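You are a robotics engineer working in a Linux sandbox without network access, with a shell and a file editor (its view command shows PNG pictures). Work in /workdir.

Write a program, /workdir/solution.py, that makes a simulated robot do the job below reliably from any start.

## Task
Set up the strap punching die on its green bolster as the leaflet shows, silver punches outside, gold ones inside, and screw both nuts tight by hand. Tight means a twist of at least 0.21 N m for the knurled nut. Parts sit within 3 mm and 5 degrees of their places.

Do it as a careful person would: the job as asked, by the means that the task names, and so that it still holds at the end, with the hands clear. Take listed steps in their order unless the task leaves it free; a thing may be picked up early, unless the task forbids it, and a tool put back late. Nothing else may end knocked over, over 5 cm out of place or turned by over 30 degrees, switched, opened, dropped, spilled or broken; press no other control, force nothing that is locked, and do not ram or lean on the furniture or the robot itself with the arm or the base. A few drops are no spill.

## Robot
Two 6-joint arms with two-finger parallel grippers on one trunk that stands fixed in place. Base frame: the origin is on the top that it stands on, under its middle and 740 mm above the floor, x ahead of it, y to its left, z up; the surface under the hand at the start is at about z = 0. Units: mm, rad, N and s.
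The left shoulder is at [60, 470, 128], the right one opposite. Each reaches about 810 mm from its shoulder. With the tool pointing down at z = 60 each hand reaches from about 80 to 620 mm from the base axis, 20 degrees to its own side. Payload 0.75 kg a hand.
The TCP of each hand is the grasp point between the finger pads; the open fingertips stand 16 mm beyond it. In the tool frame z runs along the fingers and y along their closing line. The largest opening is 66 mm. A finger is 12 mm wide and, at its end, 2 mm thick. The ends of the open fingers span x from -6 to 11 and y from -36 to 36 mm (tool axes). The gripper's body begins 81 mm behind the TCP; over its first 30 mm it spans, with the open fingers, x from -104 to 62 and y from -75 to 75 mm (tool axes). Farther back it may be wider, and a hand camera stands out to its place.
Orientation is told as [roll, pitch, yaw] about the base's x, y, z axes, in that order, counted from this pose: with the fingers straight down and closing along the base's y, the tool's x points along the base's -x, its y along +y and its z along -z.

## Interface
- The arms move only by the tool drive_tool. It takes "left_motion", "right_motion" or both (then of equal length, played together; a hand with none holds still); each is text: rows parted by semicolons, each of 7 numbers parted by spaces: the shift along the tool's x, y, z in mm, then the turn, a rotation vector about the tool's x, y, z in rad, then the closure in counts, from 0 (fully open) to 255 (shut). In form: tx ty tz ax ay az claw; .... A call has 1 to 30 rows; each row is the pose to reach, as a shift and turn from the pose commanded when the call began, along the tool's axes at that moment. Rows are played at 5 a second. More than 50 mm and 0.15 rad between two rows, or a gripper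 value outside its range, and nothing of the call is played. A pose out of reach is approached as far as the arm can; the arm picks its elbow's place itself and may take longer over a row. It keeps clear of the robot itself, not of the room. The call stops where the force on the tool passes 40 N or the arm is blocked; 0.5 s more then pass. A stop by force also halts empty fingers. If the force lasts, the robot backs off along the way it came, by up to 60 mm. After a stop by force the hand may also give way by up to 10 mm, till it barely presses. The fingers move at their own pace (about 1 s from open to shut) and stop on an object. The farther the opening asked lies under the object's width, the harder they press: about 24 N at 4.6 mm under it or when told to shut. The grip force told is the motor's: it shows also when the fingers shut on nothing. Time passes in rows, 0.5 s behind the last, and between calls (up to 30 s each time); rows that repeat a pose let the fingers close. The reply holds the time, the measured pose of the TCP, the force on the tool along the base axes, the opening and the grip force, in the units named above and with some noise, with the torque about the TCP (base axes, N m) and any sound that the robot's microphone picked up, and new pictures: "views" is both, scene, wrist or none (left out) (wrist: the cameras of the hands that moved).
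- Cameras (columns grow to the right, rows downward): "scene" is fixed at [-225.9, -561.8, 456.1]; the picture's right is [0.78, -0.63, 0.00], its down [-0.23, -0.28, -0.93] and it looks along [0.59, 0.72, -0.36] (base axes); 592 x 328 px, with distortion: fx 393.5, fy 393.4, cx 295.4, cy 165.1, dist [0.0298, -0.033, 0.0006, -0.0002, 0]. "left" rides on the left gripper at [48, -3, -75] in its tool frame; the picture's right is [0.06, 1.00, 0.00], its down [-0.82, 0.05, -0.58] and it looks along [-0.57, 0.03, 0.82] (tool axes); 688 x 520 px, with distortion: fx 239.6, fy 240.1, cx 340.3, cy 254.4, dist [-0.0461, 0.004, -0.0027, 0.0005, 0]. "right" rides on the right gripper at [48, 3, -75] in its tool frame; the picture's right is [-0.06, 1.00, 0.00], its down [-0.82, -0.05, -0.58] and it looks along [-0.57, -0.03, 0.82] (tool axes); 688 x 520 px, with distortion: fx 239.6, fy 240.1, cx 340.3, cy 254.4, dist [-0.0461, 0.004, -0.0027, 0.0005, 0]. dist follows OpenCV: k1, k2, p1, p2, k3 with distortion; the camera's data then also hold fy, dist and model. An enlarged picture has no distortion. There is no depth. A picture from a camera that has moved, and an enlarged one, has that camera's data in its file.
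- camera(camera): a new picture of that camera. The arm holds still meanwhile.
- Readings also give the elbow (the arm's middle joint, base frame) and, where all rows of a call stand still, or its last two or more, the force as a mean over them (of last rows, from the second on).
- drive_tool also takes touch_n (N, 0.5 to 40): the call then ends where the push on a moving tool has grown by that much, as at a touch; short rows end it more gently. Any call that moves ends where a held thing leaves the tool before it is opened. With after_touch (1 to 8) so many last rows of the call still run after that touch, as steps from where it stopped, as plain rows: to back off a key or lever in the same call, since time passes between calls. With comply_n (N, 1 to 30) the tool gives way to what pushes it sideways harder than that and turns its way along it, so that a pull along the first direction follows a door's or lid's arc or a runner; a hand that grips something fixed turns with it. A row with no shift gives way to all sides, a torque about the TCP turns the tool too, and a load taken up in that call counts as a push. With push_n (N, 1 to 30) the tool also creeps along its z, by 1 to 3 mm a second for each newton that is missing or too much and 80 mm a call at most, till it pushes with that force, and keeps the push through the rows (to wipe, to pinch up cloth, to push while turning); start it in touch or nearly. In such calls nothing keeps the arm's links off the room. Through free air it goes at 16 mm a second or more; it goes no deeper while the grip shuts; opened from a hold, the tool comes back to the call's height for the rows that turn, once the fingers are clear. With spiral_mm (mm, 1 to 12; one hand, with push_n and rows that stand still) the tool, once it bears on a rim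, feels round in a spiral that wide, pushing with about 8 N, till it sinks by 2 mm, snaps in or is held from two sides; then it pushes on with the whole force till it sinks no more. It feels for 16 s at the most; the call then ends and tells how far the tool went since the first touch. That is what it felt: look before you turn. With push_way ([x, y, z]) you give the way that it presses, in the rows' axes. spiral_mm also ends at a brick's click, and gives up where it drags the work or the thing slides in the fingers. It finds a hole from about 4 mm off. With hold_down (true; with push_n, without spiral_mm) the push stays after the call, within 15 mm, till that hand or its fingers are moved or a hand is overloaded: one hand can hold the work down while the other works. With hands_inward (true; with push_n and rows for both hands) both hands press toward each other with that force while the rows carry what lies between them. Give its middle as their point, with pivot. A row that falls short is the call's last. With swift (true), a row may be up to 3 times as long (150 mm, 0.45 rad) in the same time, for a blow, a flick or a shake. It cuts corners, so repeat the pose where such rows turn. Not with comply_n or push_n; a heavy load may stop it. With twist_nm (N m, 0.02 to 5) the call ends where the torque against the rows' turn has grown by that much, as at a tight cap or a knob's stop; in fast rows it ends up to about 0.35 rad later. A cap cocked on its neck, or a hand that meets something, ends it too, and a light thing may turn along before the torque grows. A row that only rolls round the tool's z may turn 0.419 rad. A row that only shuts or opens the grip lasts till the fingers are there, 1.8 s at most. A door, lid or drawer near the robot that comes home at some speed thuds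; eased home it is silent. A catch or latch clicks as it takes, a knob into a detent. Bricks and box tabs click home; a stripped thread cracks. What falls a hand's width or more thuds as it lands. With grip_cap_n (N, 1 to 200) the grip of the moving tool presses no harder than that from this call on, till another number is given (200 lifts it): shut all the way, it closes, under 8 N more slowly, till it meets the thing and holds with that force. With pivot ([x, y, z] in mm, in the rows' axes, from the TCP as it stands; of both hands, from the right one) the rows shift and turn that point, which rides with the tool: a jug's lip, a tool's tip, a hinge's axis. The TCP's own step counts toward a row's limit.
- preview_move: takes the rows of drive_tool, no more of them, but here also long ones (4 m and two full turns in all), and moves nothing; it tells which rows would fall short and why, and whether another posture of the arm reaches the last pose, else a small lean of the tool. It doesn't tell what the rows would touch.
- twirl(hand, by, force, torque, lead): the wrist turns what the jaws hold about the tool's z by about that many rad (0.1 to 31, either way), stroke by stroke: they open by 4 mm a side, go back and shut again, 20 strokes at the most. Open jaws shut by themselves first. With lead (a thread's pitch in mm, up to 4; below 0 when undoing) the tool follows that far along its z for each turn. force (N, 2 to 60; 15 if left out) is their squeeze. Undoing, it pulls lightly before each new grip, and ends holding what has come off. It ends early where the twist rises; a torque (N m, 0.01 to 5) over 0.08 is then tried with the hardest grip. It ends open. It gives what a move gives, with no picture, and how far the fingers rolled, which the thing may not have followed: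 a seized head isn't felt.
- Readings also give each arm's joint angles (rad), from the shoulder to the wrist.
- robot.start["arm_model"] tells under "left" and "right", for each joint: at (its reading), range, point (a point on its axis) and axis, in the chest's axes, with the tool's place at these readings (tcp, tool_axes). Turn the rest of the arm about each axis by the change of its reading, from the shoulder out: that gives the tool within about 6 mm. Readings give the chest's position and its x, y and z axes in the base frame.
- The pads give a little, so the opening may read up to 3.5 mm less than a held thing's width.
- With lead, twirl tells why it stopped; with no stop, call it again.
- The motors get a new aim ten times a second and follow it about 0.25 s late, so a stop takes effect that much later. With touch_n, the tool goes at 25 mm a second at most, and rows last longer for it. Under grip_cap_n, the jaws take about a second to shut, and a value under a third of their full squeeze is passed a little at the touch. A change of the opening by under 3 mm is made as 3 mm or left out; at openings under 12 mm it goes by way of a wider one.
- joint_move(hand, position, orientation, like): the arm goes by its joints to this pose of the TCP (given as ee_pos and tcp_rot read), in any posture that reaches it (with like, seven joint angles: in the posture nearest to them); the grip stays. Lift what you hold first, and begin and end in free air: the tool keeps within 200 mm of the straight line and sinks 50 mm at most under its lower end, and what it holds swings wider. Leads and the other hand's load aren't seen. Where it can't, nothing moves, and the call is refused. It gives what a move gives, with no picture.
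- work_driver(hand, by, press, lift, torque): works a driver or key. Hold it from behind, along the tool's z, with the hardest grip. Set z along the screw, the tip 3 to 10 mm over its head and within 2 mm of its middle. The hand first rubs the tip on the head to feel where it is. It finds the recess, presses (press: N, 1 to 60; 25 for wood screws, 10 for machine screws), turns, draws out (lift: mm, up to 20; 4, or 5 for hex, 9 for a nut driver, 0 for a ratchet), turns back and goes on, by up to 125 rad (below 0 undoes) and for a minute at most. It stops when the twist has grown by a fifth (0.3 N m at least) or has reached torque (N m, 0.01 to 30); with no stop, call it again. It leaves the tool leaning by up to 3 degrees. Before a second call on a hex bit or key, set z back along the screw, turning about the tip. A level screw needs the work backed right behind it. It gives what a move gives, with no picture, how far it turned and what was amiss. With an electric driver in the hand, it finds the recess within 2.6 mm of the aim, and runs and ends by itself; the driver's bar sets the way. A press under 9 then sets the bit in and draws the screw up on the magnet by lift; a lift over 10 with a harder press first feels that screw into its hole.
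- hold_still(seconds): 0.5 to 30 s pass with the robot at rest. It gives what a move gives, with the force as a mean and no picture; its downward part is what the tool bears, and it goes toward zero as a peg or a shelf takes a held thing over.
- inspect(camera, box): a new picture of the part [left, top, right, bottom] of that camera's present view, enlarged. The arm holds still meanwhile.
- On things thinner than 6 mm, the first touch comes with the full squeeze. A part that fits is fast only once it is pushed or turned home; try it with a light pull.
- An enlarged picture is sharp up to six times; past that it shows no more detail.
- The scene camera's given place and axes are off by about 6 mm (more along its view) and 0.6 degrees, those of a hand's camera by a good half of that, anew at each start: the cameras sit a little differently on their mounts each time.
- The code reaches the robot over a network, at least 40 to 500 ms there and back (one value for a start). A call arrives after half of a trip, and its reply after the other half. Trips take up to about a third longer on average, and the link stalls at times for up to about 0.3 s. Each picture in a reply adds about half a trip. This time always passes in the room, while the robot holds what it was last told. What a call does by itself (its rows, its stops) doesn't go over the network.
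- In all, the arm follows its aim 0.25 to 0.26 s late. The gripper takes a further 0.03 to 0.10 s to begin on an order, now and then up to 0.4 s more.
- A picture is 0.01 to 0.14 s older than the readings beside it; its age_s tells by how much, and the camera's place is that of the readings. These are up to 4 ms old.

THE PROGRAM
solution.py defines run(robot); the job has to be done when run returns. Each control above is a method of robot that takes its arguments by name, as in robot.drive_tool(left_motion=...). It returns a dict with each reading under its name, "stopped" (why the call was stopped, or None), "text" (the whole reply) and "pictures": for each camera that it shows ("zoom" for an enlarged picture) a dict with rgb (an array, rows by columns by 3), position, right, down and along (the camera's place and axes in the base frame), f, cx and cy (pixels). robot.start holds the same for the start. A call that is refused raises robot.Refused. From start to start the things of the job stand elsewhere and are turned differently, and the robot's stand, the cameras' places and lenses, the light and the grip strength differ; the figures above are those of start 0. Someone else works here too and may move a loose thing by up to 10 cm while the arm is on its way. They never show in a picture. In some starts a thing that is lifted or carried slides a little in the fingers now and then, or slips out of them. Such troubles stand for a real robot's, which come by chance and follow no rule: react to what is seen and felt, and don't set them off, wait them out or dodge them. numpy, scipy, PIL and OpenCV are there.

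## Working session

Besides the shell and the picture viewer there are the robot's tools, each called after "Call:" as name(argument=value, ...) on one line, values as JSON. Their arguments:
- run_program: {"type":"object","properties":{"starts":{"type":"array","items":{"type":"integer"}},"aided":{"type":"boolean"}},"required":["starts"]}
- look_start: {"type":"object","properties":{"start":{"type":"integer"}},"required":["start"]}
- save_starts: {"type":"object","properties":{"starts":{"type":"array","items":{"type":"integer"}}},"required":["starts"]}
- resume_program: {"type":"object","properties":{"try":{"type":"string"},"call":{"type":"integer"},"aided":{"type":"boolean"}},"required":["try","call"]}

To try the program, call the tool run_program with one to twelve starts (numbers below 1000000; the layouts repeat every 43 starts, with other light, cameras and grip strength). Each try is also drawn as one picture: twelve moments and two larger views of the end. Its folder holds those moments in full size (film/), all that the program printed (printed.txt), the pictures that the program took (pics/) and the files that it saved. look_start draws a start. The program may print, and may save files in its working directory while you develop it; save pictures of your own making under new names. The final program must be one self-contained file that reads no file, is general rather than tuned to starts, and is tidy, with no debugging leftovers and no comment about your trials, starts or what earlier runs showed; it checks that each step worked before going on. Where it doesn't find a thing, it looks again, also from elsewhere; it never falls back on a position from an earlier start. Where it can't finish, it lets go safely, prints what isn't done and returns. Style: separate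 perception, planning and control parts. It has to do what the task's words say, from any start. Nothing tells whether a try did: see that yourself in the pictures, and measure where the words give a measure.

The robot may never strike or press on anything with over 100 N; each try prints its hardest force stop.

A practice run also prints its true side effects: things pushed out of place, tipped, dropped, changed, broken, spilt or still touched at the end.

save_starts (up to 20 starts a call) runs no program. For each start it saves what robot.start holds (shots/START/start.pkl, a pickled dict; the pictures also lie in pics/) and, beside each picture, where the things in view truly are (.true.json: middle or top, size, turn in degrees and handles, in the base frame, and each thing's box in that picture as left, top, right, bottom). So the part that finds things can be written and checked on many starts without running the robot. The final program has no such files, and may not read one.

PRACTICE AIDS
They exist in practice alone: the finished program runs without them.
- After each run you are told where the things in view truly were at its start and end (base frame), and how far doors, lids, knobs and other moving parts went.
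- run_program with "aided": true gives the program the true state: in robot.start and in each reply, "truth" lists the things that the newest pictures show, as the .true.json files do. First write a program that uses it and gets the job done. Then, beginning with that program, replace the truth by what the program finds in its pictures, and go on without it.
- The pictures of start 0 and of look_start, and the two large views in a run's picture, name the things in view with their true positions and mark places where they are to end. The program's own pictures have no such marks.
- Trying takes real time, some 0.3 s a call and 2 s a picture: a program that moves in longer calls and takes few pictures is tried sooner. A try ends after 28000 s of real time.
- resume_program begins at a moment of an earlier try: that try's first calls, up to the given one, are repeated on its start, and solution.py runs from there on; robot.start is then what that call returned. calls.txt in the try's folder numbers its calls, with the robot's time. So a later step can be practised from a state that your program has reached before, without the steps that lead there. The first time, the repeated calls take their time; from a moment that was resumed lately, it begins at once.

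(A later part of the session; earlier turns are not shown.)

View /tmp/m.png

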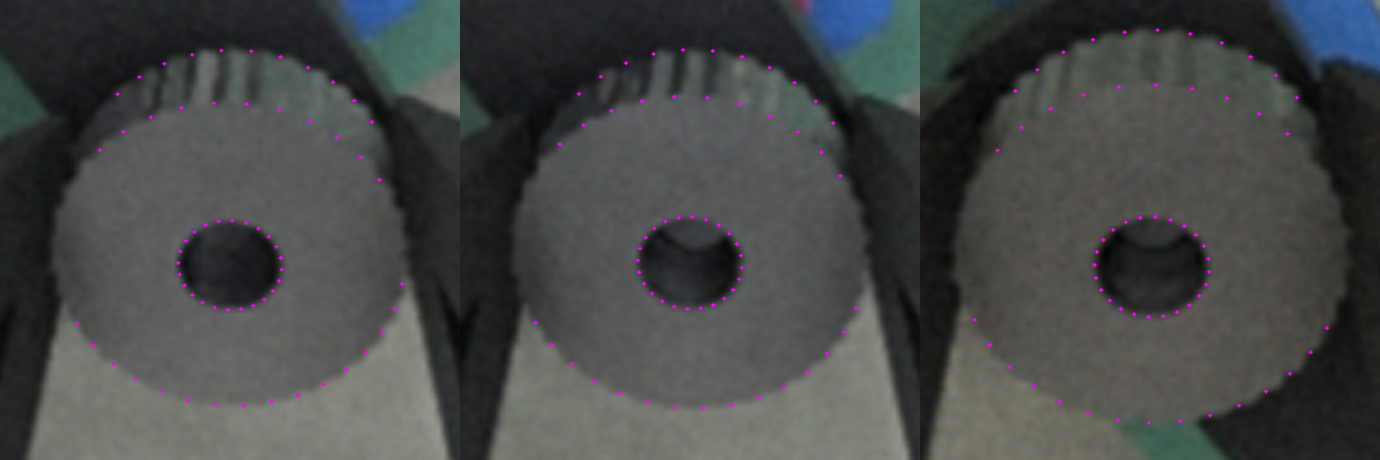

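```bash
cd /workdir && wc -l src/*.py dev/*.py && cat src/i_handler.py
```

```text
   139 src/a_geometry.py
   180 src/b_models.py
   316 src/c_vision.py
   293 src/d_colour.py
   106 src/e_calibration.py
   420 src/f_planning.py
   222 src/g_control.py
   130 src/h_scout.py
   332 src/i_handler.py
   111 src/j_job.py
    21 dev/an1.py
    46 dev/an2.py
    40 dev/an3.py
    21 dev/b1.py
    36 dev/ba1.py
    31 dev/ba2.py
    26 dev/ba3.py
    31 dev/ba4.py
     6 dev/build.py
    60 dev/cal.py
    11 dev/dims.py
    22 dev/drop1.py
    42 dev/dv.py
    18 dev/e1.py
    44 dev/e2.py
    24 dev/e3.py
    14 dev/e4.py
    28 dev/e5.py
   231 dev/e6.py
   280 dev/e7.py
   111 dev/e8.py
     4 dev/ed.py
    39 dev/explib.py
    12 dev/f1.py
    51 dev/f2.py
    25 dev/f3.py
    49 dev/harness.py
    21 dev/kin.py
    17 dev/lay.py
    12 dev/mont.py
     8 dev/rep.py
    23 dev/sag.py
     9 dev/sh.py
    13 dev/st1.py
    25 dev/sum.py
    15 dev/t1.py
    10 dev/t10.py
    11 dev/t11.py
    17 dev/t12.py
    19 dev/t13.py
    16 dev/t14.py
    22 dev/t15.py
    21 dev/t16.py
    11 dev/t17.py
    19 dev/t18.py
     7 dev/t19.py
    11 dev/t2.py
     6 dev/t3.py
    14 dev/t4.py
    28 dev/t5.py
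    11 dev/t6.py
     9 dev/t7.py
    21 dev/t8.py
    12 dev/t9.py
    37 dev/top.py
    11 dev/tw.py
    16 dev/u1.py
    16 dev/u2.py
    23 dev/u3.py
    26 dev/x1.py
  4109 total
# ======================================================================================
# Handling parts
# ======================================================================================


class Handler:
    """Takes, carries, fits and screws on parts, watching them through the hand's camera."""

    ENLARGED = (PEG, *PUNCHES, BUSH, SPRING)
    STROKE, PITCH = 2.8, 1.25
    FULL_TWIST, LEAST_TWIST = 0.33, 0.28

    def __init__(self, hands, planner, scene):
        self.hands, self.planner, self.scene = hands, planner, scene
        self.part = self.hold = self.origin = None

    @property
    def arm(self):
        return self.hands.working

    def closer_look(self, view, kind, point):
        return self.arm.look(view.box_round(point)) if kind in self.ENLARGED else view

    # ---- taking and carrying ---------------------------------------------------------

    def sight(self, part, shift, before=0.0):
        """Corrects a loose part's place from a new picture, in which it has to show about as plainly as before."""
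        kind, view = part.kind, self.arm.look()
        fit = fit_thing(view, part, level_spread(part, shift, shift / (30 if kind.is_round else 100), 1.2), self.scene.things)
        trace("pick", view=view, things=[Thing(part.kind, fit.pose)], others=self.scene.things, support=fit.support, clarity=float(fit.clarity), moved=fit.pose[:3, 3] - part.position)
        if fit.clarity < max(least_clarity(kind), 0.62 * before):
            raise Setback(f"the {kind.name} is not where it was")
        part.pose = shifted(fit.pose, EZ * (part.position[2] - fit.pose[2, 3]))
        return fit

    def reach_for(self, part, stance):
        """Brings the open fingers down round a part; gives the pose aimed at and the part's pose as seen from there."""
        grip = inv(part.pose) @ stance.tool
        arm = self.hands.go(stance.hand, shifted(stance.tool, EZ * 70))
        fit = self.sight(part, 4)
        arm.set_opening(stance.opening)
        arm.glide(shifted(part.pose @ grip, EZ * 30))
        arm.settle()
        fit = self.sight(part, 1.5, fit.clarity)
        tool = fit.pose @ grip
        arm.glide(tool, 12)
        trace("down", miss=arm.tool[:3, 3] - tool[:3, 3])
        return tool, self.sight(part, 1.5, fit.clarity).pose

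    def grasp(self, part, stance):
        tool, seen = self.reach_for(part, stance)
        self.arm.move_fingers(0)
        trace("grip", opening=self.arm.opening, miss=self.arm.tool[:3, 3] - tool[:3, 3])
        self.part, self.origin = part, part.pose
        self.hold = squared_up(part.kind, inv(self.arm.tool) @ seen)
        if not self.holding():
            self.part = None
            raise Setback(f"the fingers did not close on the {part.kind.name}")
        return tool

    def grips(self, kind, hold):
        return abs(self.arm.opening - grip_width(kind, hold) + 1.2) < 3

    def holding(self):
        return self.part is not None and self.grips(self.part.kind, self.hold)

    def check_hold(self):
        """Finds how the part sits in the hand now; returns a whole picture of that moment."""
        kind, view = self.part.kind, self.arm.look()
        if not self.holding():
            raise Setback(f"the {kind.name} has slipped out of the fingers")
        close = self.closer_look(view, kind, apply(view.tool @ self.hold, EZ * kind.body.top / 2))
        fit = fit_in_hand(close, kind, self.hold, self.scene.others(self.part))
        hold = inv(close.tool) @ fit.pose
        trace("hand", view=close, things=[Thing(kind, fit.pose)], support=fit.support, sought=fit.sought, hold=None,
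              change=to_six(pose(position=-PADS) @ hold @ inv(self.hold) @ pose(position=PADS)) * [1, 1, 1, 57, 57, 57])
        if fit.support > 0.4:
            self.hold = hold
        self.part.pose = view.tool @ self.hold
        return view

    def pick_up(self, part, stance):
        rise = self.scene.source(part).rise
        tool = self.grasp(part, stance)
        self.arm.glide(shifted(tool, EZ * rise), 10)
        self.check_hold()

    def carry_over(self, station, height):
        """Carries the part to above a station, in a stance that suits the way it sits in the hand."""
        kind, heights = self.part.kind, self.scene.heights(self.part)
        stances = (self.planner.stance(self.arm.hand, kind, replace(station, drop=station.drop + extra), self.hold, heights, False)
                   for extra in (0, 2, 4, 7))
        stance = next(filter(None, stances), None)
        if stance is None:
            raise Setback(f"the {kind.name} sits too askew in the hand")
        self.arm.travel(shifted(stance.tool, EZ * height), heights, thing_points(Thing(kind, self.hold), 8.0))
        return stance

    def tool_for(self, frame, stance):
        """The tool's pose that brings the held part to a pose, as near to the stance as the part's symmetry allows."""
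        planned = inv(frame) @ stance.tool @ self.hold
        spin = np.arctan2(planned[1, 0] - planned[0, 1], planned[0, 0] + planned[1, 1])
        spin = spin if self.part.kind.is_round else np.pi * round(spin / np.pi)
        return frame @ flat(0, 0, spin) @ inv(self.hold)

    def has_swung(self, stance):
        return norm(to_six(inv(stance.hold) @ self.hold) / (8, 8, 8, 0.1, 0.1, 1)) > 1

    def release(self, opening, rise=45.0):
        self.arm.move_fingers(opening)
        self.part = None
        self.arm.glide(shifted(self.arm.tool, EZ * rise), 15)

    def leave_near(self, station, opening):
        self.part.pose = shifted(station.pose, (self.arm.tool @ self.hold - station.pose)[:3, 3] * (1, 1, 0))
        self.release(opening)

    def set_down(self, station):
        for _ in range(3):
            stance = self.carry_over(station, 20)
            self.check_hold()
            if not self.has_swung(stance):
                break
        self.arm.glide(shifted(self.tool_for(station.pose, stance), EZ * (stance.drop - 3)), 6)
        self.leave_near(station, stance.opening)

    def drag(self, part, leg):
        tool = self.grasp(part, leg.take)
        self.arm.glide(shifted(tool, leg.leave.tool[:3, 3] - leg.take.tool[:3, 3] + EZ), 6)
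        self.leave_near(leg.end, leg.leave.opening)

    def deliver(self, station):
        if station.seat:
            self.insert(station.seat)
        else:
            self.set_down(station)

    # ---- fitting parts ---------------------------------------------------------------

    def seat_in_view(self, view, seat):
        """The seat's pose as this view has it; a punch goes by the guide plate."""
        things = self.scene.things
        base = fit_thing(view, seat.base, spread_of(1, 1, 0.8, 0.003, 0.003, 0.004), things).pose
        shown = [Thing(seat.base.kind, base)]
        if seat.base.kind is BOLSTER and seat.kind in PUNCHES:
            plate = fit_thing(view, Thing(PLATE, base @ flat(0, 0, 0, PLATE_HEIGHT)), spread_of(0.7, 0.7, yaw=0.006),
                              [thing for thing in things if thing.kind is not PLATE])
            base = plate.pose @ flat(0, 0, 0, -PLATE_HEIGHT)
            shown.append(Thing(PLATE, plate.pose))
        trace("seat", view=view, things=shown, others=things, off=seat.frame(base)[:3, 3] - seat.frame()[:3, 3])
        return seat.frame(base)

    def hover(self, tool):
        self.arm.steady(self.arm.raised(self.arm.kinematics.inverse(tool), HOVER))

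    def line_up(self, seat, stance, aim_off):
        """Hovers until the part, lowered by the shoulder alone, would meet its seat's entry; False if it swings."""
        arm, kind = self.arm, seat.kind
        for attempt in range(8):
            frame = self.seat_in_view(self.check_hold(), seat)
            if self.has_swung(stance):
                return False
            entry = frame @ flat(*aim_off, 0, seat.travel)
            goal = self.tool_for(entry, stance)
            landing = arm.kinematics.forward(arm.raised(arm.angles, entry[2, 3] - self.part.position[2]))
            miss = to_six(inv(goal @ self.hold) @ landing @ self.hold)
            error = norm(miss[:2]) + (0 if kind.is_round else abs(miss[5]) * kind.body.half_y * 0.7)
            trace("line", error=error, miss=miss * [1, 1, 1, 57, 57, 57], dq=(arm.aim - arm.angles) * 1000)
            if error < seat.slack * (1 + 0.1 * attempt) and norm(miss[3:5]) < 0.03:
                break
            arm.learn(0.4)
            self.hover(goal)
        return True

    def try_entry(self, seat):
        """Dips the part toward its seat; gives the seat's pose if it has gone in, else how far beside it it landed."""
        arm, above = self.arm, self.arm.aim
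        for extra in (HOVER + 7, 6):
            arm.dip(extra)
            frame = self.seat_in_view(self.check_hold(), seat)
            offset = inv(frame) @ self.part.pose
            depth = seat.depth(offset)
            trace("dip", depth=-99.0 if depth is None else depth, at=offset[:3, 3], tilt=np.degrees(tilt_of(offset)), force=arm.reading[arm.hand + "_force"])
            if depth is None:
                break
            if depth > 2.5:
                return frame, None
        arm.follow([(arm.aim + above) / 2, above])
        arm.steady()
        return None, offset[:2, 3]

    def enter(self, seat):
        """Starts the held part into its seat; gives the stance and the seat's pose.

        Each miss shifts the aim the other way, and later tries also feel round the spot.
        """
        stance, aim_off = None, np.zeros(2)
        for attempt in range(9):
            if stance is None or self.has_swung(stance):
                stance = self.carry_over(seat.station, seat.station.rise + 3)
                self.hover(shifted(stance.tool, EZ * seat.travel))
                self.arm.learn()
                self.arm.steady()
            feeler = turn(EZ * 2.4 * attempt)[:2, 0] * (attempt >= 3)
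            if self.line_up(seat, stance, aim_off + feeler):
                frame, miss = self.try_entry(seat)
                if miss is None:
                    return stance, frame
                aim_off = np.clip(aim_off - 0.7 * np.clip(miss - feeler, -1.5, 1.5), -2, 2)
        raise Setback(f"the {seat.kind.name} would not go into place")

    def insert(self, seat):
        stance, frame = self.enter(seat)
        tool = self.tool_for(shifted(frame, EZ * (stance.drop - 3)), stance)
        self.arm.glide(tool, 8)
        trace("home", miss=self.arm.tool[:3, 3] - tool[:3, 3], force=self.arm.reading[self.arm.hand + "_force"])
        self.part.pose = shifted(seat.frame(), EZ * seat.drop * (seat.kind is NUT))
        self.release(stance.opening, max(45, seat.travel))

    def confirm(self, seat, part):
        """Takes a part for seated once it shows there."""
        self.arm.move_fingers(FULL_OPENING)
        kind, view = part.kind, self.arm.look()
        frame = self.seat_in_view(view, seat)
        view = self.closer_look(view, kind, apply(frame, EZ * kind.body.top))
        fit = fit_over_seat(view, kind, frame, seat.travel, self.scene.others(part))
        trace("check", view=view, things=[Thing(kind, fit.pose)], others=self.scene.things, support=fit.support, clarity=float(fit.clarity),
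              off=to_six(inv(frame) @ fit.pose) * [1, 1, 1, 57, 57, 57])
        if fit.clarity < least_clarity(kind) or not seat.is_home(inv(frame) @ fit.pose):
            raise Setback(f"the {kind.name} does not show in its place")
        seat.part, part.pose = part, seat.frame()

    # ---- screwing --------------------------------------------------------------------

    def regrip(self, nut, seat):
        """Opens, turns back, centres the hand on the nut and grips it again; gives the nut's height over its seat."""
        arm, hold = self.arm, hold_on(NUT)
        arm.move_fingers(grip_width(NUT, hold) + 20)
        if norm((arm.tool - nut.pose)[:2, 3]) > 7 or arm.roll_to(-self.STROKE):
            raise Setback("the hand has got off the knurled nut")
        view = arm.look()
        frame = self.seat_in_view(view, seat)
        guess = Thing(NUT, shifted(frame, EZ * (nut.position[2] - frame[2, 3] - 1)))
        fit = fit_thing(view, guess, spread_of(0.4, 0.4, 2, 0.01, 0.01), self.scene.others(nut))
        trace("nut", view=view, things=[Thing(NUT, fit.pose)], support=fit.support, at=fit.pose[:3, 3] - frame[:3, 3])
        if fit.support < 0.45:
            raise Setback("the knurled nut has not stayed on its stud")
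        gap = np.clip(fit.pose[2, 3] - frame[2, 3], 0, seat.travel)
        nut.pose = flat(*fit.pose[:2, 3], yaw_of(arm.kinematics.forward(arm.aim) @ hold), frame[2, 3] + gap)
        goal = nut.pose @ inv(hold)
        for _ in range(3):
            trace("miss", miss=(goal - arm.tool)[:3, 3])
            if norm((goal - arm.tool)[:3, 3] * (1, 1, 0.6)) < 1.3:
                break
            arm.steady(arm.kinematics.inverse(goal))
            arm.learn(0.4)
        arm.move_fingers(0)
        if not self.grips(NUT, hold):
            raise Setback("the fingers did not close on the knurled nut")
        return gap

    def tighten(self):
        """Turns on in small steps until the wrist holds the full twist or something gives; gives the greatest twist."""
        arm, greatest = self.arm, 0.0
        for _ in range(12):
            arm.roll_to(arm.aim[5] + 0.015)
            trace("twist", twist=arm.twist, lag=(arm.aim[5] - arm.angles[5]) * 1000, roll=arm.angles[5] * 1000, at=arm.tool[:3, 3], w=arm.opening)
            greatest = max(greatest, arm.twist)
            if greatest >= self.FULL_TWIST or arm.twist < greatest - 0.1:
                break
        return greatest

    def screw_down(self, nut, seat, stance):
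        """Runs a nut that sits on its stud down stroke by stroke, and tightens it."""
        self.reach_for(nut, stance)
        arm, stopped, twists = self.arm, None, []
        for _ in range(30):
            gap = self.regrip(nut, seat)
            if stopped:
                twists.append(self.tighten())
                if max(twists) >= (self.FULL_TWIST if len(twists) < 5 else self.LEAST_TWIST):
                    self.release(grip_width(NUT, stance.hold) + 20)
                    arm.anchor()
                    return
            else:
                arm.dip(self.PITCH * (2.5 if gap > 5 else 1))
            stopped = arm.roll_to(self.STROKE, 0.4 if gap > 4 else 0.19, twist_nm=0.15)
            trace("stroke", stopped=stopped, roll=arm.angles[5], at=arm.tool[:3, 3], twist=arm.twist)
        raise Setback("the knurled nut would not come tight")

    # ---- getting out of trouble ------------------------------------------------------

    def lift_clear(self, rise):
        arm = self.arm
        arm.glide(shifted(arm.kinematics.forward(arm.aim), EZ * rise), 10)
        arm.anchor()

    def put_aside(self, choice):
        """Leaves the held part in one of the easiest places, another for each choice."""
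        part, kind, planner = self.part, self.part.kind, self.planner
        part.pose = self.arm.tool @ self.hold
        self.lift_clear(self.scene.source(part).rise)
        self.check_hold()
        heights = self.scene.heights(part)
        stops = planner.upright_stops(kind, self.scene.loose(STAND), heights)
        stops += planner.side_stops(kind, heights) if kind.is_round else [Station(self.origin)]
        stops = planner.places_aside(self.arm.hand, kind, self.hold, stops, heights)[:3]
        if stops and choice < 4:
            self.deliver(stops[choice % len(stops)])
        else:
            self.lay_down()

    def lay_down(self):
        """Lowers the held part onto a clear patch of the table just as it hangs, and lets go."""
        arm, part = self.arm, self.part
        heights = self.scene.heights(part)
        load = thing_points(Thing(part.kind, self.hold), 4.0)
        lowest = apply(arm.tool, np.vstack([load, gripper_points(FULL_OPENING)]))[:, 2].min()
        spots = self.planner.turning_spots(heights) if part.kind.is_round else [self.origin]
        shift = min((spot[:3, 3] - part.middle for spot in spots), key=norm, default=np.zeros(3))
        tool = shifted(arm.tool, np.r_[shift[:2], 1 - lowest])
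        arm.travel(shifted(tool, EZ * 20), heights, load)
        arm.glide(tool, 6)
        self.release(min(arm.opening + 12, FULL_OPENING))

    def free_hand(self, choice):
        """Ends with the working hand empty and in free air."""
        if self.holding():
            self.put_aside(choice)
        self.part = None
        self.arm.move_fingers(min(self.arm.opening + 14, FULL_OPENING))
        self.lift_clear(np.clip(190 - self.arm.tool[2, 3], 1, 70))
```

```bash
cd /workdir && cat src/h_scout.py src/j_job.py
```

```text
# ======================================================================================
# Looking for things
# ======================================================================================


class Scene:
    """What is where."""

    def __init__(self):
        self.bolster = Thing(BOLSTER, np.eye(4))
        self.steps = die_steps(self.bolster)
        self.things = []
        self.fixtures = self.background = None

    @property
    def seats(self):
        return [seat for step in self.steps for seat in step]

    @property
    def fixed(self):
        return [self.bolster] + [seat.part for seat in self.seats if seat.part]

    def loose(self, kind):
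        return [thing for thing in self.things if thing.kind is kind and thing not in self.fixed]

    def others(self, part):
        return [thing for thing in self.things if thing is not part]

    def is_free(self, points):
        return self.fixtures[HeightMap.cells(points)] < 20

    def heights(self, without=None):
        return HeightMap(self.background, self.others(without)) if self.things else None

    def source(self, part):
        """The station where a part is now."""
        lowest = thing_points(part, 4.0)[:, 2].min()
        return Station(part.pose, max(35, self.heights(part).top_under(part) + 10 - lowest))

    def take_stock(self, views):
        wanted = [seat.kind for seat in self.seats if not seat.part]
        self.things = self.fixed + take_inventory(views, wanted, self.fixed, self.is_free)
        self.map_clutter(views)

    def map_clutter(self, views, halo=9.0):
        self.background = np.maximum(self.fixtures, clutter_heights(views, self.things, halo))


class Scout:
    """Takes the hands' cameras round the table and keeps the scene up to date."""

    CLOSE_LOOKS, MOST_LEADS, SURE, FAIR = 3, 5, 0.42, 0.3

    def __init__(self, hands, planner, calibration, scene):
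        self.hands, self.planner, self.calibration, self.scene = hands, planner, calibration, scene
        self.first_views = []

    def look_around(self, hand, variant):
        return [self.hands.go(hand, tool).look() for tool in self.planner.survey_poses(hand, variant)]

    def first_look(self, arm, variant):
        """Looks round, and learns from that how the camera sits on the hand and renders colours."""
        views = self.look_around(arm.hand, variant)
        self.calibration.add_fingers(views)
        arm.tint = table_tint([self.calibration.correct(view) for view in views])
        for view in views:
            view.tint = arm.tint
        return views

    def get_bearings(self):
        """Finds the bolster, calibrates both arms on it and takes stock of the table."""
        arms = self.hands.arms.values()
        for arm in arms:
            arm.anchor()
            self.hands.park(arm)
        for variant in range(len(self.planner.SURVEY_VARIANTS)):
            views = [view for arm in arms for view in self.first_look(arm, variant)]
            if calibrate_on_bolster(self.calibration, views):
                break
        else:
            raise Setback("the bolster was not found")
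        for hand in HANDS[::-1]:
            views += [self.hands.go(hand, tool).look() for tool in self.planner.viewpoints(hand, self.calibration.bolster)]
        calibrate_on_bolster(self.calibration, views)
        self.first_views = views
        self.scene.bolster.pose = self.calibration.bolster
        self.scene.fixtures = fixture_heights(views, [arm.kinematics.shoulder for arm in arms])
        self.scene.take_stock(views)
        trace("survey", views=views)

    def examine(self, kind, guesses, known):
        """Looks at a place from several sides; gives how plainly a part shows in one of the poses, and that part."""
        middle, heights, views = Thing(kind, guesses[0]).middle, self.scene.heights(), []
        hand = self.planner.nearer_hand(middle)
        for tool in self.planner.viewpoints(hand, pose(position=middle - EZ * BOLSTER_TOP)):
            if len(views) < self.CLOSE_LOOKS and heights.gripper_clearance(tool, FULL_OPENING) >= 10:
                arm = self.hands.go(hand, tool)
                view = arm.look()
                views.append(arm.look(view.box_round(middle, 0.5)) if kind.is_round else view)
        clarity, part = best_guess(views, kind, guesses, known)
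        for view in views: trace("exam", view=view, things=[part] if part else [], others=known, clarity=float(clarity), at=part and part.middle, tilt=part and np.degrees(tilt_of(part.pose)))
        return clarity, part

    def leads(self, views, seats, expected, known):
        """Where the parts of some seats may be: where they seem to stand, in their seats, or fallen somewhere."""
        yield from (poses_like(part) for part in expected)
        yield from (seat.poses_on_the_way() for seat in seats)
        yield from stray_leads(views, self.first_views, seats[0].kind, known, self.scene.is_free)[:self.MOST_LEADS]

    def search(self, seats, attempt):
        """Takes stock anew, and makes sure of the parts for some open seats."""
        scene, kind = self.scene, seats[0].kind
        views = [view for hand in sorted(HANDS, key=lambda hand: hand != self.hands.working.hand)
                 for view in self.look_around(hand, attempt)]
        scene.take_stock(views)
        trace("survey", views=views)
        expected = scene.loose(kind)
        known, finds = [thing for thing in scene.things if thing not in expected], []
        for guesses in self.leads(views, seats, expected, known):
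            clarity, part = self.examine(kind, guesses, known)
            if clarity > self.FAIR and not any(overlap(part, other) for other in known):
                finds = distinct([*finds, (clarity, part)])
            if sum(clarity > self.SURE for clarity, _ in finds) >= len(seats):
                break
        parts = [part for _, part in finds[:len(seats)]]
        scene.things = known + parts
        scene.map_clutter(views, 9 + 6 * attempt)
        for seat, part in itertools.product(seats, parts):
            if kind is not NUT and seat.is_home(inv(seat.frame()) @ part.pose):
                seat.part, part.pose = part, seat.frame()
# ======================================================================================
# The job
# ======================================================================================


def trace(*a, **k):
    pass


class Job:
    """Works through the leaflet's steps, looking round anew after each setback."""

    MOST_SETBACKS, MOST_ACTIONS = 8, 26

    def __init__(self, robot):
        start = robot.start
        kinematics = {hand: Kinematics(start["arm_model"][hand], start["chest position"]) for hand in HANDS}
        calibration = Calibration(kinematics)
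        self.scene, self.planner = Scene(), Planner(kinematics)
        self.hands = Hands({hand: Arm(robot, hand, kinematics[hand], calibration) for hand in HANDS}, self.scene)
        self.scout = Scout(self.hands, self.planner, calibration, self.scene)
        self.handler = Handler(self.hands, self.planner, self.scene)

    def next_leg(self, parts, seats):
        """The part, its seat and the leg to begin with, from the cheapest way of dealing parts to seats."""
        scene = self.scene
        legs = {(part, seat): self.planner.route(part.kind, scene.source(part), seat, scene.loose(STAND), scene.heights(part))
                for part in parts for seat in seats}
        pairs = min((list(zip(parts, order)) for order in itertools.permutations(seats)),
                    key=lambda pairs: sum(min(legs[pair].cost, 1e3) for pair in pairs))
        part, seat = min(pairs, key=lambda pair: legs[pair].cost)
        return part, seat, legs[part, seat]

    def screw_on(self, nut, seat):
        stance = self.planner.screwing_stance(self.scene.source(nut), self.scene.heights(nut))
        trace("plan", kind="screw nut", y=seat.y, cost=stance.cost if stance else 99.0, how=stance and stance.hand)
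        if stance is None:
            raise Setback("the knurled nut cannot be reached on its stud")
        self.handler.screw_down(nut, seat, stance)
        self.handler.confirm(seat, nut)

    def advance(self, seats):
        """Brings a part one leg nearer to one of the open seats."""
        kind = seats[0].kind
        parts = self.scene.loose(kind)
        if not parts:
            raise Setback(f"no {kind.name} was found")
        for part, seat in itertools.product(parts, seats):
            if kind is NUT and (seat.depth(inv(seat.frame()) @ part.pose) or 0) > 2.5:
                return self.screw_on(part, seat)
        part, seat, leg = self.next_leg(parts, seats)
        trace("plan", kind=part.kind.name, y=seat.y, cost=leg.cost, to=leg.end and leg.end.pose[:3, 3], drag=leg.dragged, tilts=leg.end and np.degrees([tilt_of(part.pose), tilt_of(leg.end.pose)]).round(),
              how=leg.take and (leg.take.hand, int(np.degrees(np.arccos(-leg.take.tool[2, 2])))))
        if leg.take is None:
            raise Setback(f"the {kind.name} cannot be reached")
        if leg.dragged:
            return self.handler.drag(part, leg)
        self.handler.pick_up(part, leg.take)
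        self.handler.deliver(leg.end)
        if leg.end.seat is seat and kind is not NUT:
            self.handler.confirm(seat, part)

    def complete(self, step):
        setbacks, troubled = 0, False
        for _ in range(self.MOST_ACTIONS):
            seats = [seat for seat in step if seat.part is None]
            if not seats:
                return
            try:
                if troubled:
                    self.handler.free_hand(setbacks - 1)
                    self.scout.search(seats, setbacks - 1)
                else:
                    self.advance(seats)
                troubled = False
            except Setback as setback:
                print(f"Setback: {setback}")
                trace("setback", what=str(setback))
                setbacks, troubled = setbacks + 1, True
                if setbacks > self.MOST_SETBACKS:
                    break
        if any(seat.part is None for seat in step):
            raise Setback(f"the {step[0].kind.name} could not be fitted")

    def stand_down(self):
        """Lets go of whatever is held and takes the hand clear."""
        for choice in range(6 if self.hands.working else 0):
            try:
                self.handler.free_hand(choice)
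                return self.hands.park(self.hands.working)
            except Setback as setback:
                print(f"Setback: {setback}")

    def assemble(self):
        for step in self.scene.steps:
            self.complete(step)
        self.hands.park(self.hands.working)

    def run(self):
        try:
            self.scout.get_bearings()
            self.assemble()
            print("The die is set up and both nuts are tight.")
        except Setback as setback:
            self.stand_down()
            undone = ", ".join(seat.kind.name for seat in self.scene.seats if seat.part is None)
            print(f"Stopped: {setback}. Not done: {undone or 'taking the hand clear'}.")


def run(robot):
    Job(robot).run()
```

```bash
cd /workdir && cat src/f_planning.py
```

```text
# ======================================================================================
# Planning
# ======================================================================================

MAX_REACH = 598.0
FULL_OPENING = 66.0
HOVER = 9.0
LEANS = np.radians([0, 12, -12, 24, -24, 36, -36, 46, -46])
TURNING_LEANS = np.radians([36, 45, 54, 90, 126, 135, 144])
SPINS = np.radians(np.arange(-180, 180, 15))


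@functools.lru_cache(maxsize=None)
def gripper_points(opening):
    """Points on the gripper's hull in the tool's frame."""
    levels, back, front, thickness = (-70, -44, -20, 4, 16), (-29, -29, -17, -6, -1.5), (29, 29, 17, 12, 9), (30, 30, 19, 8, 2)
    points = []
    for z in (16, 12, 8, 4, -1, -7, -13, -20, -28, -36, -44, -56):
        x_range = np.interp(z, levels, back), np.interp(z, levels, front)
        for side in SIDES:
            y_range = side * opening / 2, side * (opening / 2 + np.interp(z, levels, thickness))
            points.append(face_points(x_range, y_range, z, 5 if z > -20 else 8))
    for x_range, y_range, z in (((-32, 24), (-75, 75), -70), ((38, 64), (-14, 14), -70), ((20, 64), (-25, 25), -88),
                                ((-115, -30), (-26, 26), -96), ((-45, 45), (-45, 45), -130),
                                ((-45, 45), (-45, 45), -200)):
        points.append(face_points(x_range, y_range, z, 8))
    return np.vstack(points)


class HeightMap:
    """How high things stand over the table, also widened by several margins."""

    CELL, ORIGIN, SHAPE = 2.0, np.array([-160.0, -700.0]), (470, 700)
    MARGINS = (0, 2, 5, 10, 18)

    def __init__(self, background, things):
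        self.heights = background.copy()
        for thing in things:
            points = thing_points(thing, 1.4)
            np.maximum.at(self.heights, self.cells(points), points[:, 2])
        self.widened = [self.widen(self.heights, margin) for margin in self.MARGINS]

    @classmethod
    def widen(cls, values, margin):
        size = 2 * int(np.ceil(margin / cls.CELL)) + 1
        return cv2.dilate(values, cv2.getStructuringElement(cv2.MORPH_ELLIPSE, (size, size)))

    @classmethod
    def grid(cls):
        end = cls.ORIGIN + cls.CELL * np.array(cls.SHAPE)
        return table_grid((cls.ORIGIN[0], end[0]), (cls.ORIGIN[1], end[1]), 0, cls.CELL)

    @classmethod
    def cells(cls, points):
        index = np.rint((points[..., :2] - cls.ORIGIN) / cls.CELL).astype(int)
        return np.clip(index[..., 0], 0, cls.SHAPE[0] - 1), np.clip(index[..., 1], 0, cls.SHAPE[1] - 1)

    @classmethod
    def room_round(cls, heights):
        """Each cell's distance from the nearest one that is not bare."""
        return cv2.distanceTransform((heights < 1).astype(np.uint8), cv2.DIST_L2, 5) * cls.CELL

    def clearance(self, points):
        """The widest margin that the points keep, or -1 where they touch something."""
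        cells, kept = self.cells(points), -1
        for margin, heights in zip(self.MARGINS, self.widened):
            if np.any(points[:, 2] < heights[cells]):
                break
            kept = margin
        return kept

    def lets_pass(self, points):
        """Whether the points are above all loose things and keep as wide a berth of the rest as height can give."""
        return points[:, 2].min() > 50 and self.clearance(points) >= self.clearance(points + 250 * EZ)

    def top_under(self, thing):
        return float(self.heights[self.cells(thing_points(thing, 4.0))].max())

    def gripper_clearance(self, tool, opening):
        hull = gripper_points(round(opening))
        points = apply(tool, hull)
        points[:, 2] -= np.interp(hull[:, 2], (-60, 0), (6, 0.5))
        return self.clearance(points)


def fixture_heights(views, shoulders):
    """Heights of the robot itself and of the leaflets, which rise like roofs from their front edges."""
    grid = HeightMap.grid()
    paper = ((colour_plan(views, "white", grid)[0] > 0.45) & (grid[..., 0] > 420)).astype(np.uint8)
    paper = cv2.morphologyEx(paper, cv2.MORPH_CLOSE, np.ones((25, 25)))
    paper = cv2.dilate(cv2.morphologyEx(paper, cv2.MORPH_OPEN, np.ones((25, 85))), np.ones((3, 15)))
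    behind_edge = np.cumsum(np.cumsum(paper, 0) > 0, 0) * HeightMap.CELL
    heights = np.minimum(2.4 * behind_edge, 280)
    for centre, radius, height in (*((shoulder[:2], 100, 25) for shoulder in shoulders),
                                   *((shoulder[:2], 75, 200) for shoulder in shoulders), ((0, 0), 48, 600)):
        heights[norm(grid[..., :2] - centre, axis=-1) < radius] = height
    return heights.astype(np.float32)


def clutter_heights(views, things, halo):
    """A cautious height for whatever is neither bare table nor one of the things with the shadow round it."""
    grid = HeightMap.grid()
    table, seen = colour_plan(views, "table", grid)
    taken = (table < 0.45) | (seen == 0)
    for thing in things:
        heights = HeightMap(np.zeros(HeightMap.SHAPE, np.float32), [thing]).heights
        taken &= HeightMap.room_round(heights) > halo + 0.45 * heights.max()
    return 40 * cv2.morphologyEx(taken.astype(np.float32), cv2.MORPH_OPEN, np.ones((7, 7)))


@dataclass
class Station:
    """A pose of a thing where a hand takes or leaves it, and how far straight up from there it has to come."""
    pose: np.ndarray
    rise: float = 35.0
    drop: float = 0.0
    seat: "Seat" = None


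@dataclass(eq=False)
class Seat:
    """Where a part belongs in the frame of a base, and the height at which it begins to go in or on."""
    kind: Kind
    base: Thing
    x: float
    y: float
    z: float
    entry: float
    slack: float
    drop: float = 0.0
    part: Thing = None

    def frame(self, base_pose=None):
        return (self.base.pose if base_pose is None else base_pose) @ flat(self.x, self.y, 0, self.z)

    @property
    def travel(self):
        return self.entry - self.z

    @property
    def station(self):
        return Station(self.frame(), self.travel + HOVER, self.drop, self)

    def poses_on_the_way(self):
        return [shifted(self.frame(), EZ * z) for z in np.arange(0, self.travel + 3.5, 3.5)]

    def depth(self, offset):
        """How far all of a part with this pose in the seat's frame is past the entry; None if askew or beside it."""
        if tilt_of(offset) < 0.11 and norm(offset[:2, 3]) < 3.5:
            reach = 0 if self.kind.is_round else 0.85 * self.kind.body.half_y
            return self.travel - offset[2, 3] - reach * abs(offset[2, 1])

    def is_home(self, offset):
        proud = apply(offset, self.kind.body.outline(0)[0])[:, 2].max()
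        return proud < 3 and norm(offset[:2, 3]) < 3 and tilt_of(offset) < 0.09


def die_steps(bolster):
    """The leaflet's steps in their order."""
    def on_pillars(kind, z, slack, drop=0.0):
        return [Seat(kind, bolster, 0, side * PILLAR_Y, z, STUD_TOP, slack, drop) for side in SIDES]

    def in_plate(kind, y, slack):
        return [Seat(kind, bolster, 0, side * y, 30, 50, slack) for side in SIDES]

    return [[Seat(PAD, bolster, 0, 0, POCKET_FLOOR, BOLSTER_TOP, 0.6)],
            [Seat(PEG, bolster, x, y, 8, BOLSTER_TOP, 0.7) for x, y in PEG_HOLES],
            on_pillars(BUSH, BOLSTER_TOP, 1.6, 14),
            [Seat(PLATE, bolster, 0, 0, PLATE_HEIGHT, STUD_TOP, 1.4)],
            in_plate(GOLD_PUNCH, INNER_Y, 0.9),
            in_plate(SILVER_PUNCH, OUTER_Y, 0.7),
            on_pillars(SPRING, 50, 1.6),
            [Seat(BAR, bolster, 0, 0, 90, STUD_TOP, 1.4)],
            on_pillars(NUT, 100, 0.7, 7)]


@dataclass
class Stance:
    """How a hand stands to a thing at a station; the hold is the thing's pose in the tool's frame."""
    hand: str
    tool: np.ndarray
    hold: np.ndarray
    opening: float
    drop: float
    cost: float


@dataclass
class Leg:
    """One carry or drag of a thing by one hand."""
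    cost: float = np.inf
    take: Stance = None
    leave: Stance = None
    end: Station = None
    dragged: bool = False


def grip_width(kind, hold):
    by_shank = kind.has_shank and apply(inv(hold), PADS)[2] < kind.body.bottom - 6
    return 2 * kind.solids[int(by_shank)].half_x


def squared_up(kind, hold):
    """The hold once the closing pads have centred a thing and turned it parallel to them."""
    axis = hold[:3, 2 if kind.is_round else 0]
    swing = turn(np.cross(axis, unit(axis * ((1, 0, 1) if kind.is_round else EY))))
    hold = pose(swing, PADS) @ pose(position=-PADS) @ hold
    return shifted(hold, -EY * hold[1, 3])


def hold_on(kind, lean=0.0, along=0.0, tips=None):
    """The hold that has the pads on a thing's body, the fingertips a little above the body's lower end."""
    rotation = tool_rotation(np.pi / 2, lean)
    pad = PADS * (0, 1, 1) if kind is NUT else PADS
    lowest = min((rotation @ (corner - pad))[2] for corner in (FINGER_NEAR, FINGER_FAR))
    tips = kind.body.bottom + (tips or {PAD: 5.5, SPRING: 20.0, BAR: 2.5, NUT: 1.5}.get(kind, 3.0))
    return inv(pose(rotation, np.array([0, along, tips - lowest]) - rotation @ pad))


def carrying_holds(kind, leans=LEANS):
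    """Holds by a thing's middle, each with its cost."""
    return [(7 * lean ** 2 + 2 * abs(lean) + 0.5 * (lean < 0), hold_on(kind, lean)) for lean in leans]


def turning_holds(kind):
    """Holds across a round thing by which it is shifted on its side, laid down or stood up."""
    def hold(lean, point, room):
        rotation = tool_rotation(np.pi / 2, lean)
        return inv(pose(rotation, point - rotation @ (PADS + EZ * np.clip(15.5 - 1.4 * room, 0, 7))))

    room = min(kind.body.radius, (kind.body.top - kind.body.bottom) / 2)
    holds = [(0.0, hold(side * lean, kind.middle, room)) for lean in TURNING_LEANS for side in SIDES]
    if kind in PUNCHES:
        holds += [(2.0, hold(side * np.pi / 2, EZ * z, 8)) for z in (28, 18) for side in SIDES]
    return holds


def dragging_holds(kind):
    """Holds anywhere along a long thing, also by its upper edge alone."""
    return [(abs(along) / 50 + tips / 4, hold_on(kind, 0, along, tips)) for along in (0, 30, -30, 55, -55, 85, -85)
            for tips in (3, kind.body.top - 4.5) if abs(along) < kind.body.half_y - 8]


def best_apart(spots, distance, count):
    """The poses of the worthiest spots that keep a distance from each other."""
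    chosen = []
    for _, frame in sorted(spots, key=lambda spot: -spot[0]):
        if len(chosen) < count and all(norm(frame[:3, 3] - other[:3, 3]) > distance for other in chosen):
            chosen.append(frame)
    return chosen


class Planner:
    """Chooses hands, grasps and paths."""

    CLEARANCE_COST = {18: 0.0, 10: 0.4, 5: 1.5, 2: 5.0, 0: 14.0}
    RELAY_COST = 4.0
    SURVEY = ((230, 390, 250, -0.2), (400, 370, 250, 0.2), (350, 150, 250, 0.45), (370, 130, 250, 0),
              (220, 130, 250, -0.05), (160, 170, 240, -0.4))
    SURVEY_VARIANTS = ((0, (0, 0, 0)), (-0.6, (-20, -45, -35)), (0.55, (-15, 50, -30)))

    def __init__(self, kinematics):
        self.kinematics = kinematics

    def strain(self, hand, tool):
        """0 for an easy pose, more toward the arm's limits, infinite beyond them."""
        arm = self.kinematics[hand]
        wrist = arm.wrist(tool)
        if not 190 < norm(wrist) < MAX_REACH or norm(wrist[:2]) < 110:
            return np.inf
        waist, rise, _, forearm, pitch, roll = arm.inverse(tool)
        if (abs(waist) > 2.4 or rise < 0.22 or abs(forearm) > 1.5 or not 0.4 < pitch < arm.pitch_limit - 0.1
                or abs(roll) > arm.roll_limit - 0.2):
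            return np.inf
        return 1.5 * ramp(norm(wrist), 565, MAX_REACH) + 0.15 * abs(roll) + 2 * ramp(abs(roll), 2.4, 3.0)

    def stance(self, hand, kind, station, hold, heights, taking, spins=None):
        """The best spin and opening for a hand with a given hold at a station, or None.

        As a last resort, a finger's sloping back may brush along a neighbour on its way down.
        """
        best, width = None, grip_width(kind, hold)
        for spin in spins or (SPINS if kind.is_round and not is_on_side(station.pose) else (0, np.pi)):
            tool = station.pose @ flat(0, 0, spin) @ inv(hold)
            if tool[2, 2] > -0.5:
                continue
            low = shifted(tool, EZ * station.drop)
            cost = max(self.strain(hand, low), self.strain(hand, shifted(tool, EZ * station.rise)))
            for slack, penalty in ((20, 0.0), (13, 0.6), (8, 2.5), (1, 18.0)) if taking else ((11, 0.0), (7, 1.5)):
                if cost + penalty >= (best.cost if best else np.inf):
                    break
                clearance = heights.gripper_clearance(low, width + slack)
                if clearance >= 0:
                    total = cost + penalty + self.CLEARANCE_COST[clearance]
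                    if best is None or total < best.cost:
                        best = Stance(hand, tool, hold, width + max(slack, 7), station.drop, total)
        return best

    def transfer(self, kind, source, target, heights, holds, spins=None):
        """The cheapest way for one hand to bring a thing from one station to another."""
        best = Leg()
        for (cost, hold), hand in itertools.product(holds, HANDS):
            leave = cost < best.cost and self.stance(hand, kind, target, hold, heights, False, spins)
            take = leave and cost + leave.cost < best.cost and self.stance(hand, kind, source, hold, heights, True, spins)
            if take and cost + take.cost + leave.cost < best.cost:
                best = Leg(cost + take.cost + leave.cost, take, leave, target)
        return best

    def free_spots(self, kind, heights, count=5):
        """Roomy places on the table that both arms reach."""
        room = HeightMap.room_round(heights.heights)
        plan = surface_points(kind.body, 10.0)
        spots = []
        for x, y, yaw in itertools.product(range(110, 480, 15), range(-135, 136, 15),
                                           [0] if kind.is_round else np.radians([0, 45, 90, 135])):
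            frame = flat(x, y, yaw)
            space = room[HeightMap.cells(apply(frame, plan))].min()
            farthest = max(norm(arm.shoulder[:2] - (x, y)) for arm in self.kinematics.values())
            if space > 8:
                spots.append((min(space, 45) - 0.6 * max(farthest - 520, 0) - 0.3 * max(170 - x, 0), frame))
        return best_apart(spots, 35, count)

    def turning_spots(self, heights):
        """For each arm the widest clearings within its easy reach."""
        room, frames = HeightMap.room_round(heights.heights), []
        for arm in self.kinematics.values():
            points = table_grid((90, 450), (-480, 480), 0, 15).reshape(-1, 3)
            reach = norm(points[:, :2] - arm.shoulder[:2], axis=1)
            worth = np.minimum(room[HeightMap.cells(points)], 90) - 0.4 * np.maximum(np.abs(reach - 370) - 60, 0)
            frames += best_apart([(each, pose(position=point)) for each, point in zip(worth, points) if each > 25], 70, 2)
        return frames

    def upright_stops(self, kind, stands, heights):
        """Where a part can be left upright: in an empty hole of the stand, or on the table."""
        if not kind.has_shank:
            return [Station(frame) for frame in self.free_spots(kind, heights)]
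        holes = [Seat(kind, stand, x, y, depth_in_stand(kind), STAND_TOP, 0.8) for stand in stands for x, y in STAND_HOLES]
        return [hole.station for hole in holes if heights.top_under(Thing(kind, hole.frame())) < STAND_TOP + 2]

    def side_stops(self, kind, heights):
        """Where and which way round a part can be left on its side."""
        return [Station(spot @ side) for spot in self.turning_spots(heights) for side in side_poses(kind, np.pi / 4)]

    @staticmethod
    def drag_spots(kind, source, heights):
        """Places near a thing that it can slide to in a straight line."""
        points = surface_points(kind.body, 10.0) + EZ
        for x, y in ((20, 0), (-20, 0), (38, 0), (-38, 0), (0, 45), (0, -45), (20, 45), (-20, 45), (20, -45), (-20, -45)):
            way = [source.pose @ flat(x * share, y * share) for share in (0.25, 0.5, 0.75, 1)]
            if all(heights.clearance(apply(frame, points)) >= 2 for frame in way):
                yield Station(way[-1])

    def first_leg(self, kind, source, targets, heights, last_holds, detours):
        """The first leg of the cheapest way to one of the targets, straight or by one detour (stop, holds, spins)."""
        def last_leg(start):
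            return min((self.transfer(kind, start, target, heights, last_holds) for target in targets),
                       key=lambda leg: leg.cost, default=Leg())

        best = last_leg(source)
        for stop, holds, spins in detours:
            if best.cost > self.RELAY_COST + 2:
                leg = self.transfer(kind, source, stop, heights, holds, spins)
                cost = leg.cost + self.RELAY_COST
                cost += last_leg(stop).cost if cost < best.cost else 0
                if cost < best.cost:
                    best = Leg(cost, leg.take, leg.leave, stop, spins is not None)
        return best

    def route(self, kind, source, seat, stands, heights):
        """The next leg toward a seat: straight there, to a stop, a drag out of a tight corner, or a turn upright."""
        stops = self.upright_stops(kind, stands, heights)
        if not is_upright(source.pose):
            holds = turning_holds(kind)
            stops += [seat.station] if kind.has_shank else [Station(spot) for spot in self.turning_spots(heights)]
            return self.first_leg(kind, source, stops, heights, holds,
                                  [(stop, holds, None) for stop in self.side_stops(kind, heights)])
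        detours = [(stop, carrying_holds(kind), None) for stop in stops]
        if not kind.is_round:
            detours += [(stop, dragging_holds(kind), [spin]) for stop in self.drag_spots(kind, source, heights)
                        for spin in (0, np.pi)]
        return self.first_leg(kind, source, [seat.station], heights, carrying_holds(kind), detours)

    def screwing_stance(self, source, heights):
        """A hand straight above a nut on its stud, or None."""
        return self.transfer(NUT, source, source, heights, carrying_holds(NUT, LEANS[:1])).take

    def places_aside(self, hand, kind, hold, stops, heights):
        """The stops where a hand can leave what it holds, the easiest first."""
        stances = [(self.stance(hand, kind, stop, hold, heights, False), stop) for stop in stops]
        return [stop for stance, stop in sorted((pair for pair in stances if pair[0]), key=lambda pair: pair[0].cost)]

    def survey_poses(self, hand, variant):
        """Poses from which a hand's camera sees its half of the table; each variant looks from other sides."""
        side, tools = SIDES[HANDS.index(hand)], []
        heading, shift = self.SURVEY_VARIANTS[variant % len(self.SURVEY_VARIANTS)]
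        for *place, lean in self.SURVEY:
            usual = pose(tool_rotation(0, lean), np.multiply(place, (1, side, 1)))
            other = pose(tool_rotation(heading * side, lean), np.add(place, shift) * (1, side, 1))
            tools.append(other if np.isfinite(self.strain(hand, other)) else usual)
        return tools

    def nearer_hand(self, point):
        return min(HANDS, key=lambda hand: norm(self.kinematics[hand].shoulder - point))

    def viewpoints(self, hand, frame):
        """Poses from which a hand's camera sees a place from close by and from several sides."""
        arm, tools = self.kinematics[hand], []
        toward = unit((frame[:3, 3] - arm.shoulder) * (1, 1, 0))
        bearing = np.arctan2(toward[1], toward[0])
        for swing, lean, along in ((0, 0.3, 0), (1.6, 0, -50), (-1.6, 0, 40), (0.7, 0.1, 60), (-0.8, 0.2, -40)):
            for back, extra in itertools.product(range(0, 300, 20), (0, 0.2, 0.4)):
                rotation = tool_rotation(bearing + swing * (1 - extra * 2), lean + extra)
                sight = rotation @ unit(np.array([-0.18, 0, 1]))
                middle = apply(frame, (0, along, BOLSTER_TOP)) - toward * back * 0.5
                tool = pose(rotation, middle - sight * 235 / -sight[2] - rotation @ (48, 0, -75))
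                tool[2, 3] = max(tool[2, 3], 175)
                if np.isfinite(self.strain(hand, tool)) and tool[0, 3] < 420:
                    tools.append(tool)
                    break
        return tools
```

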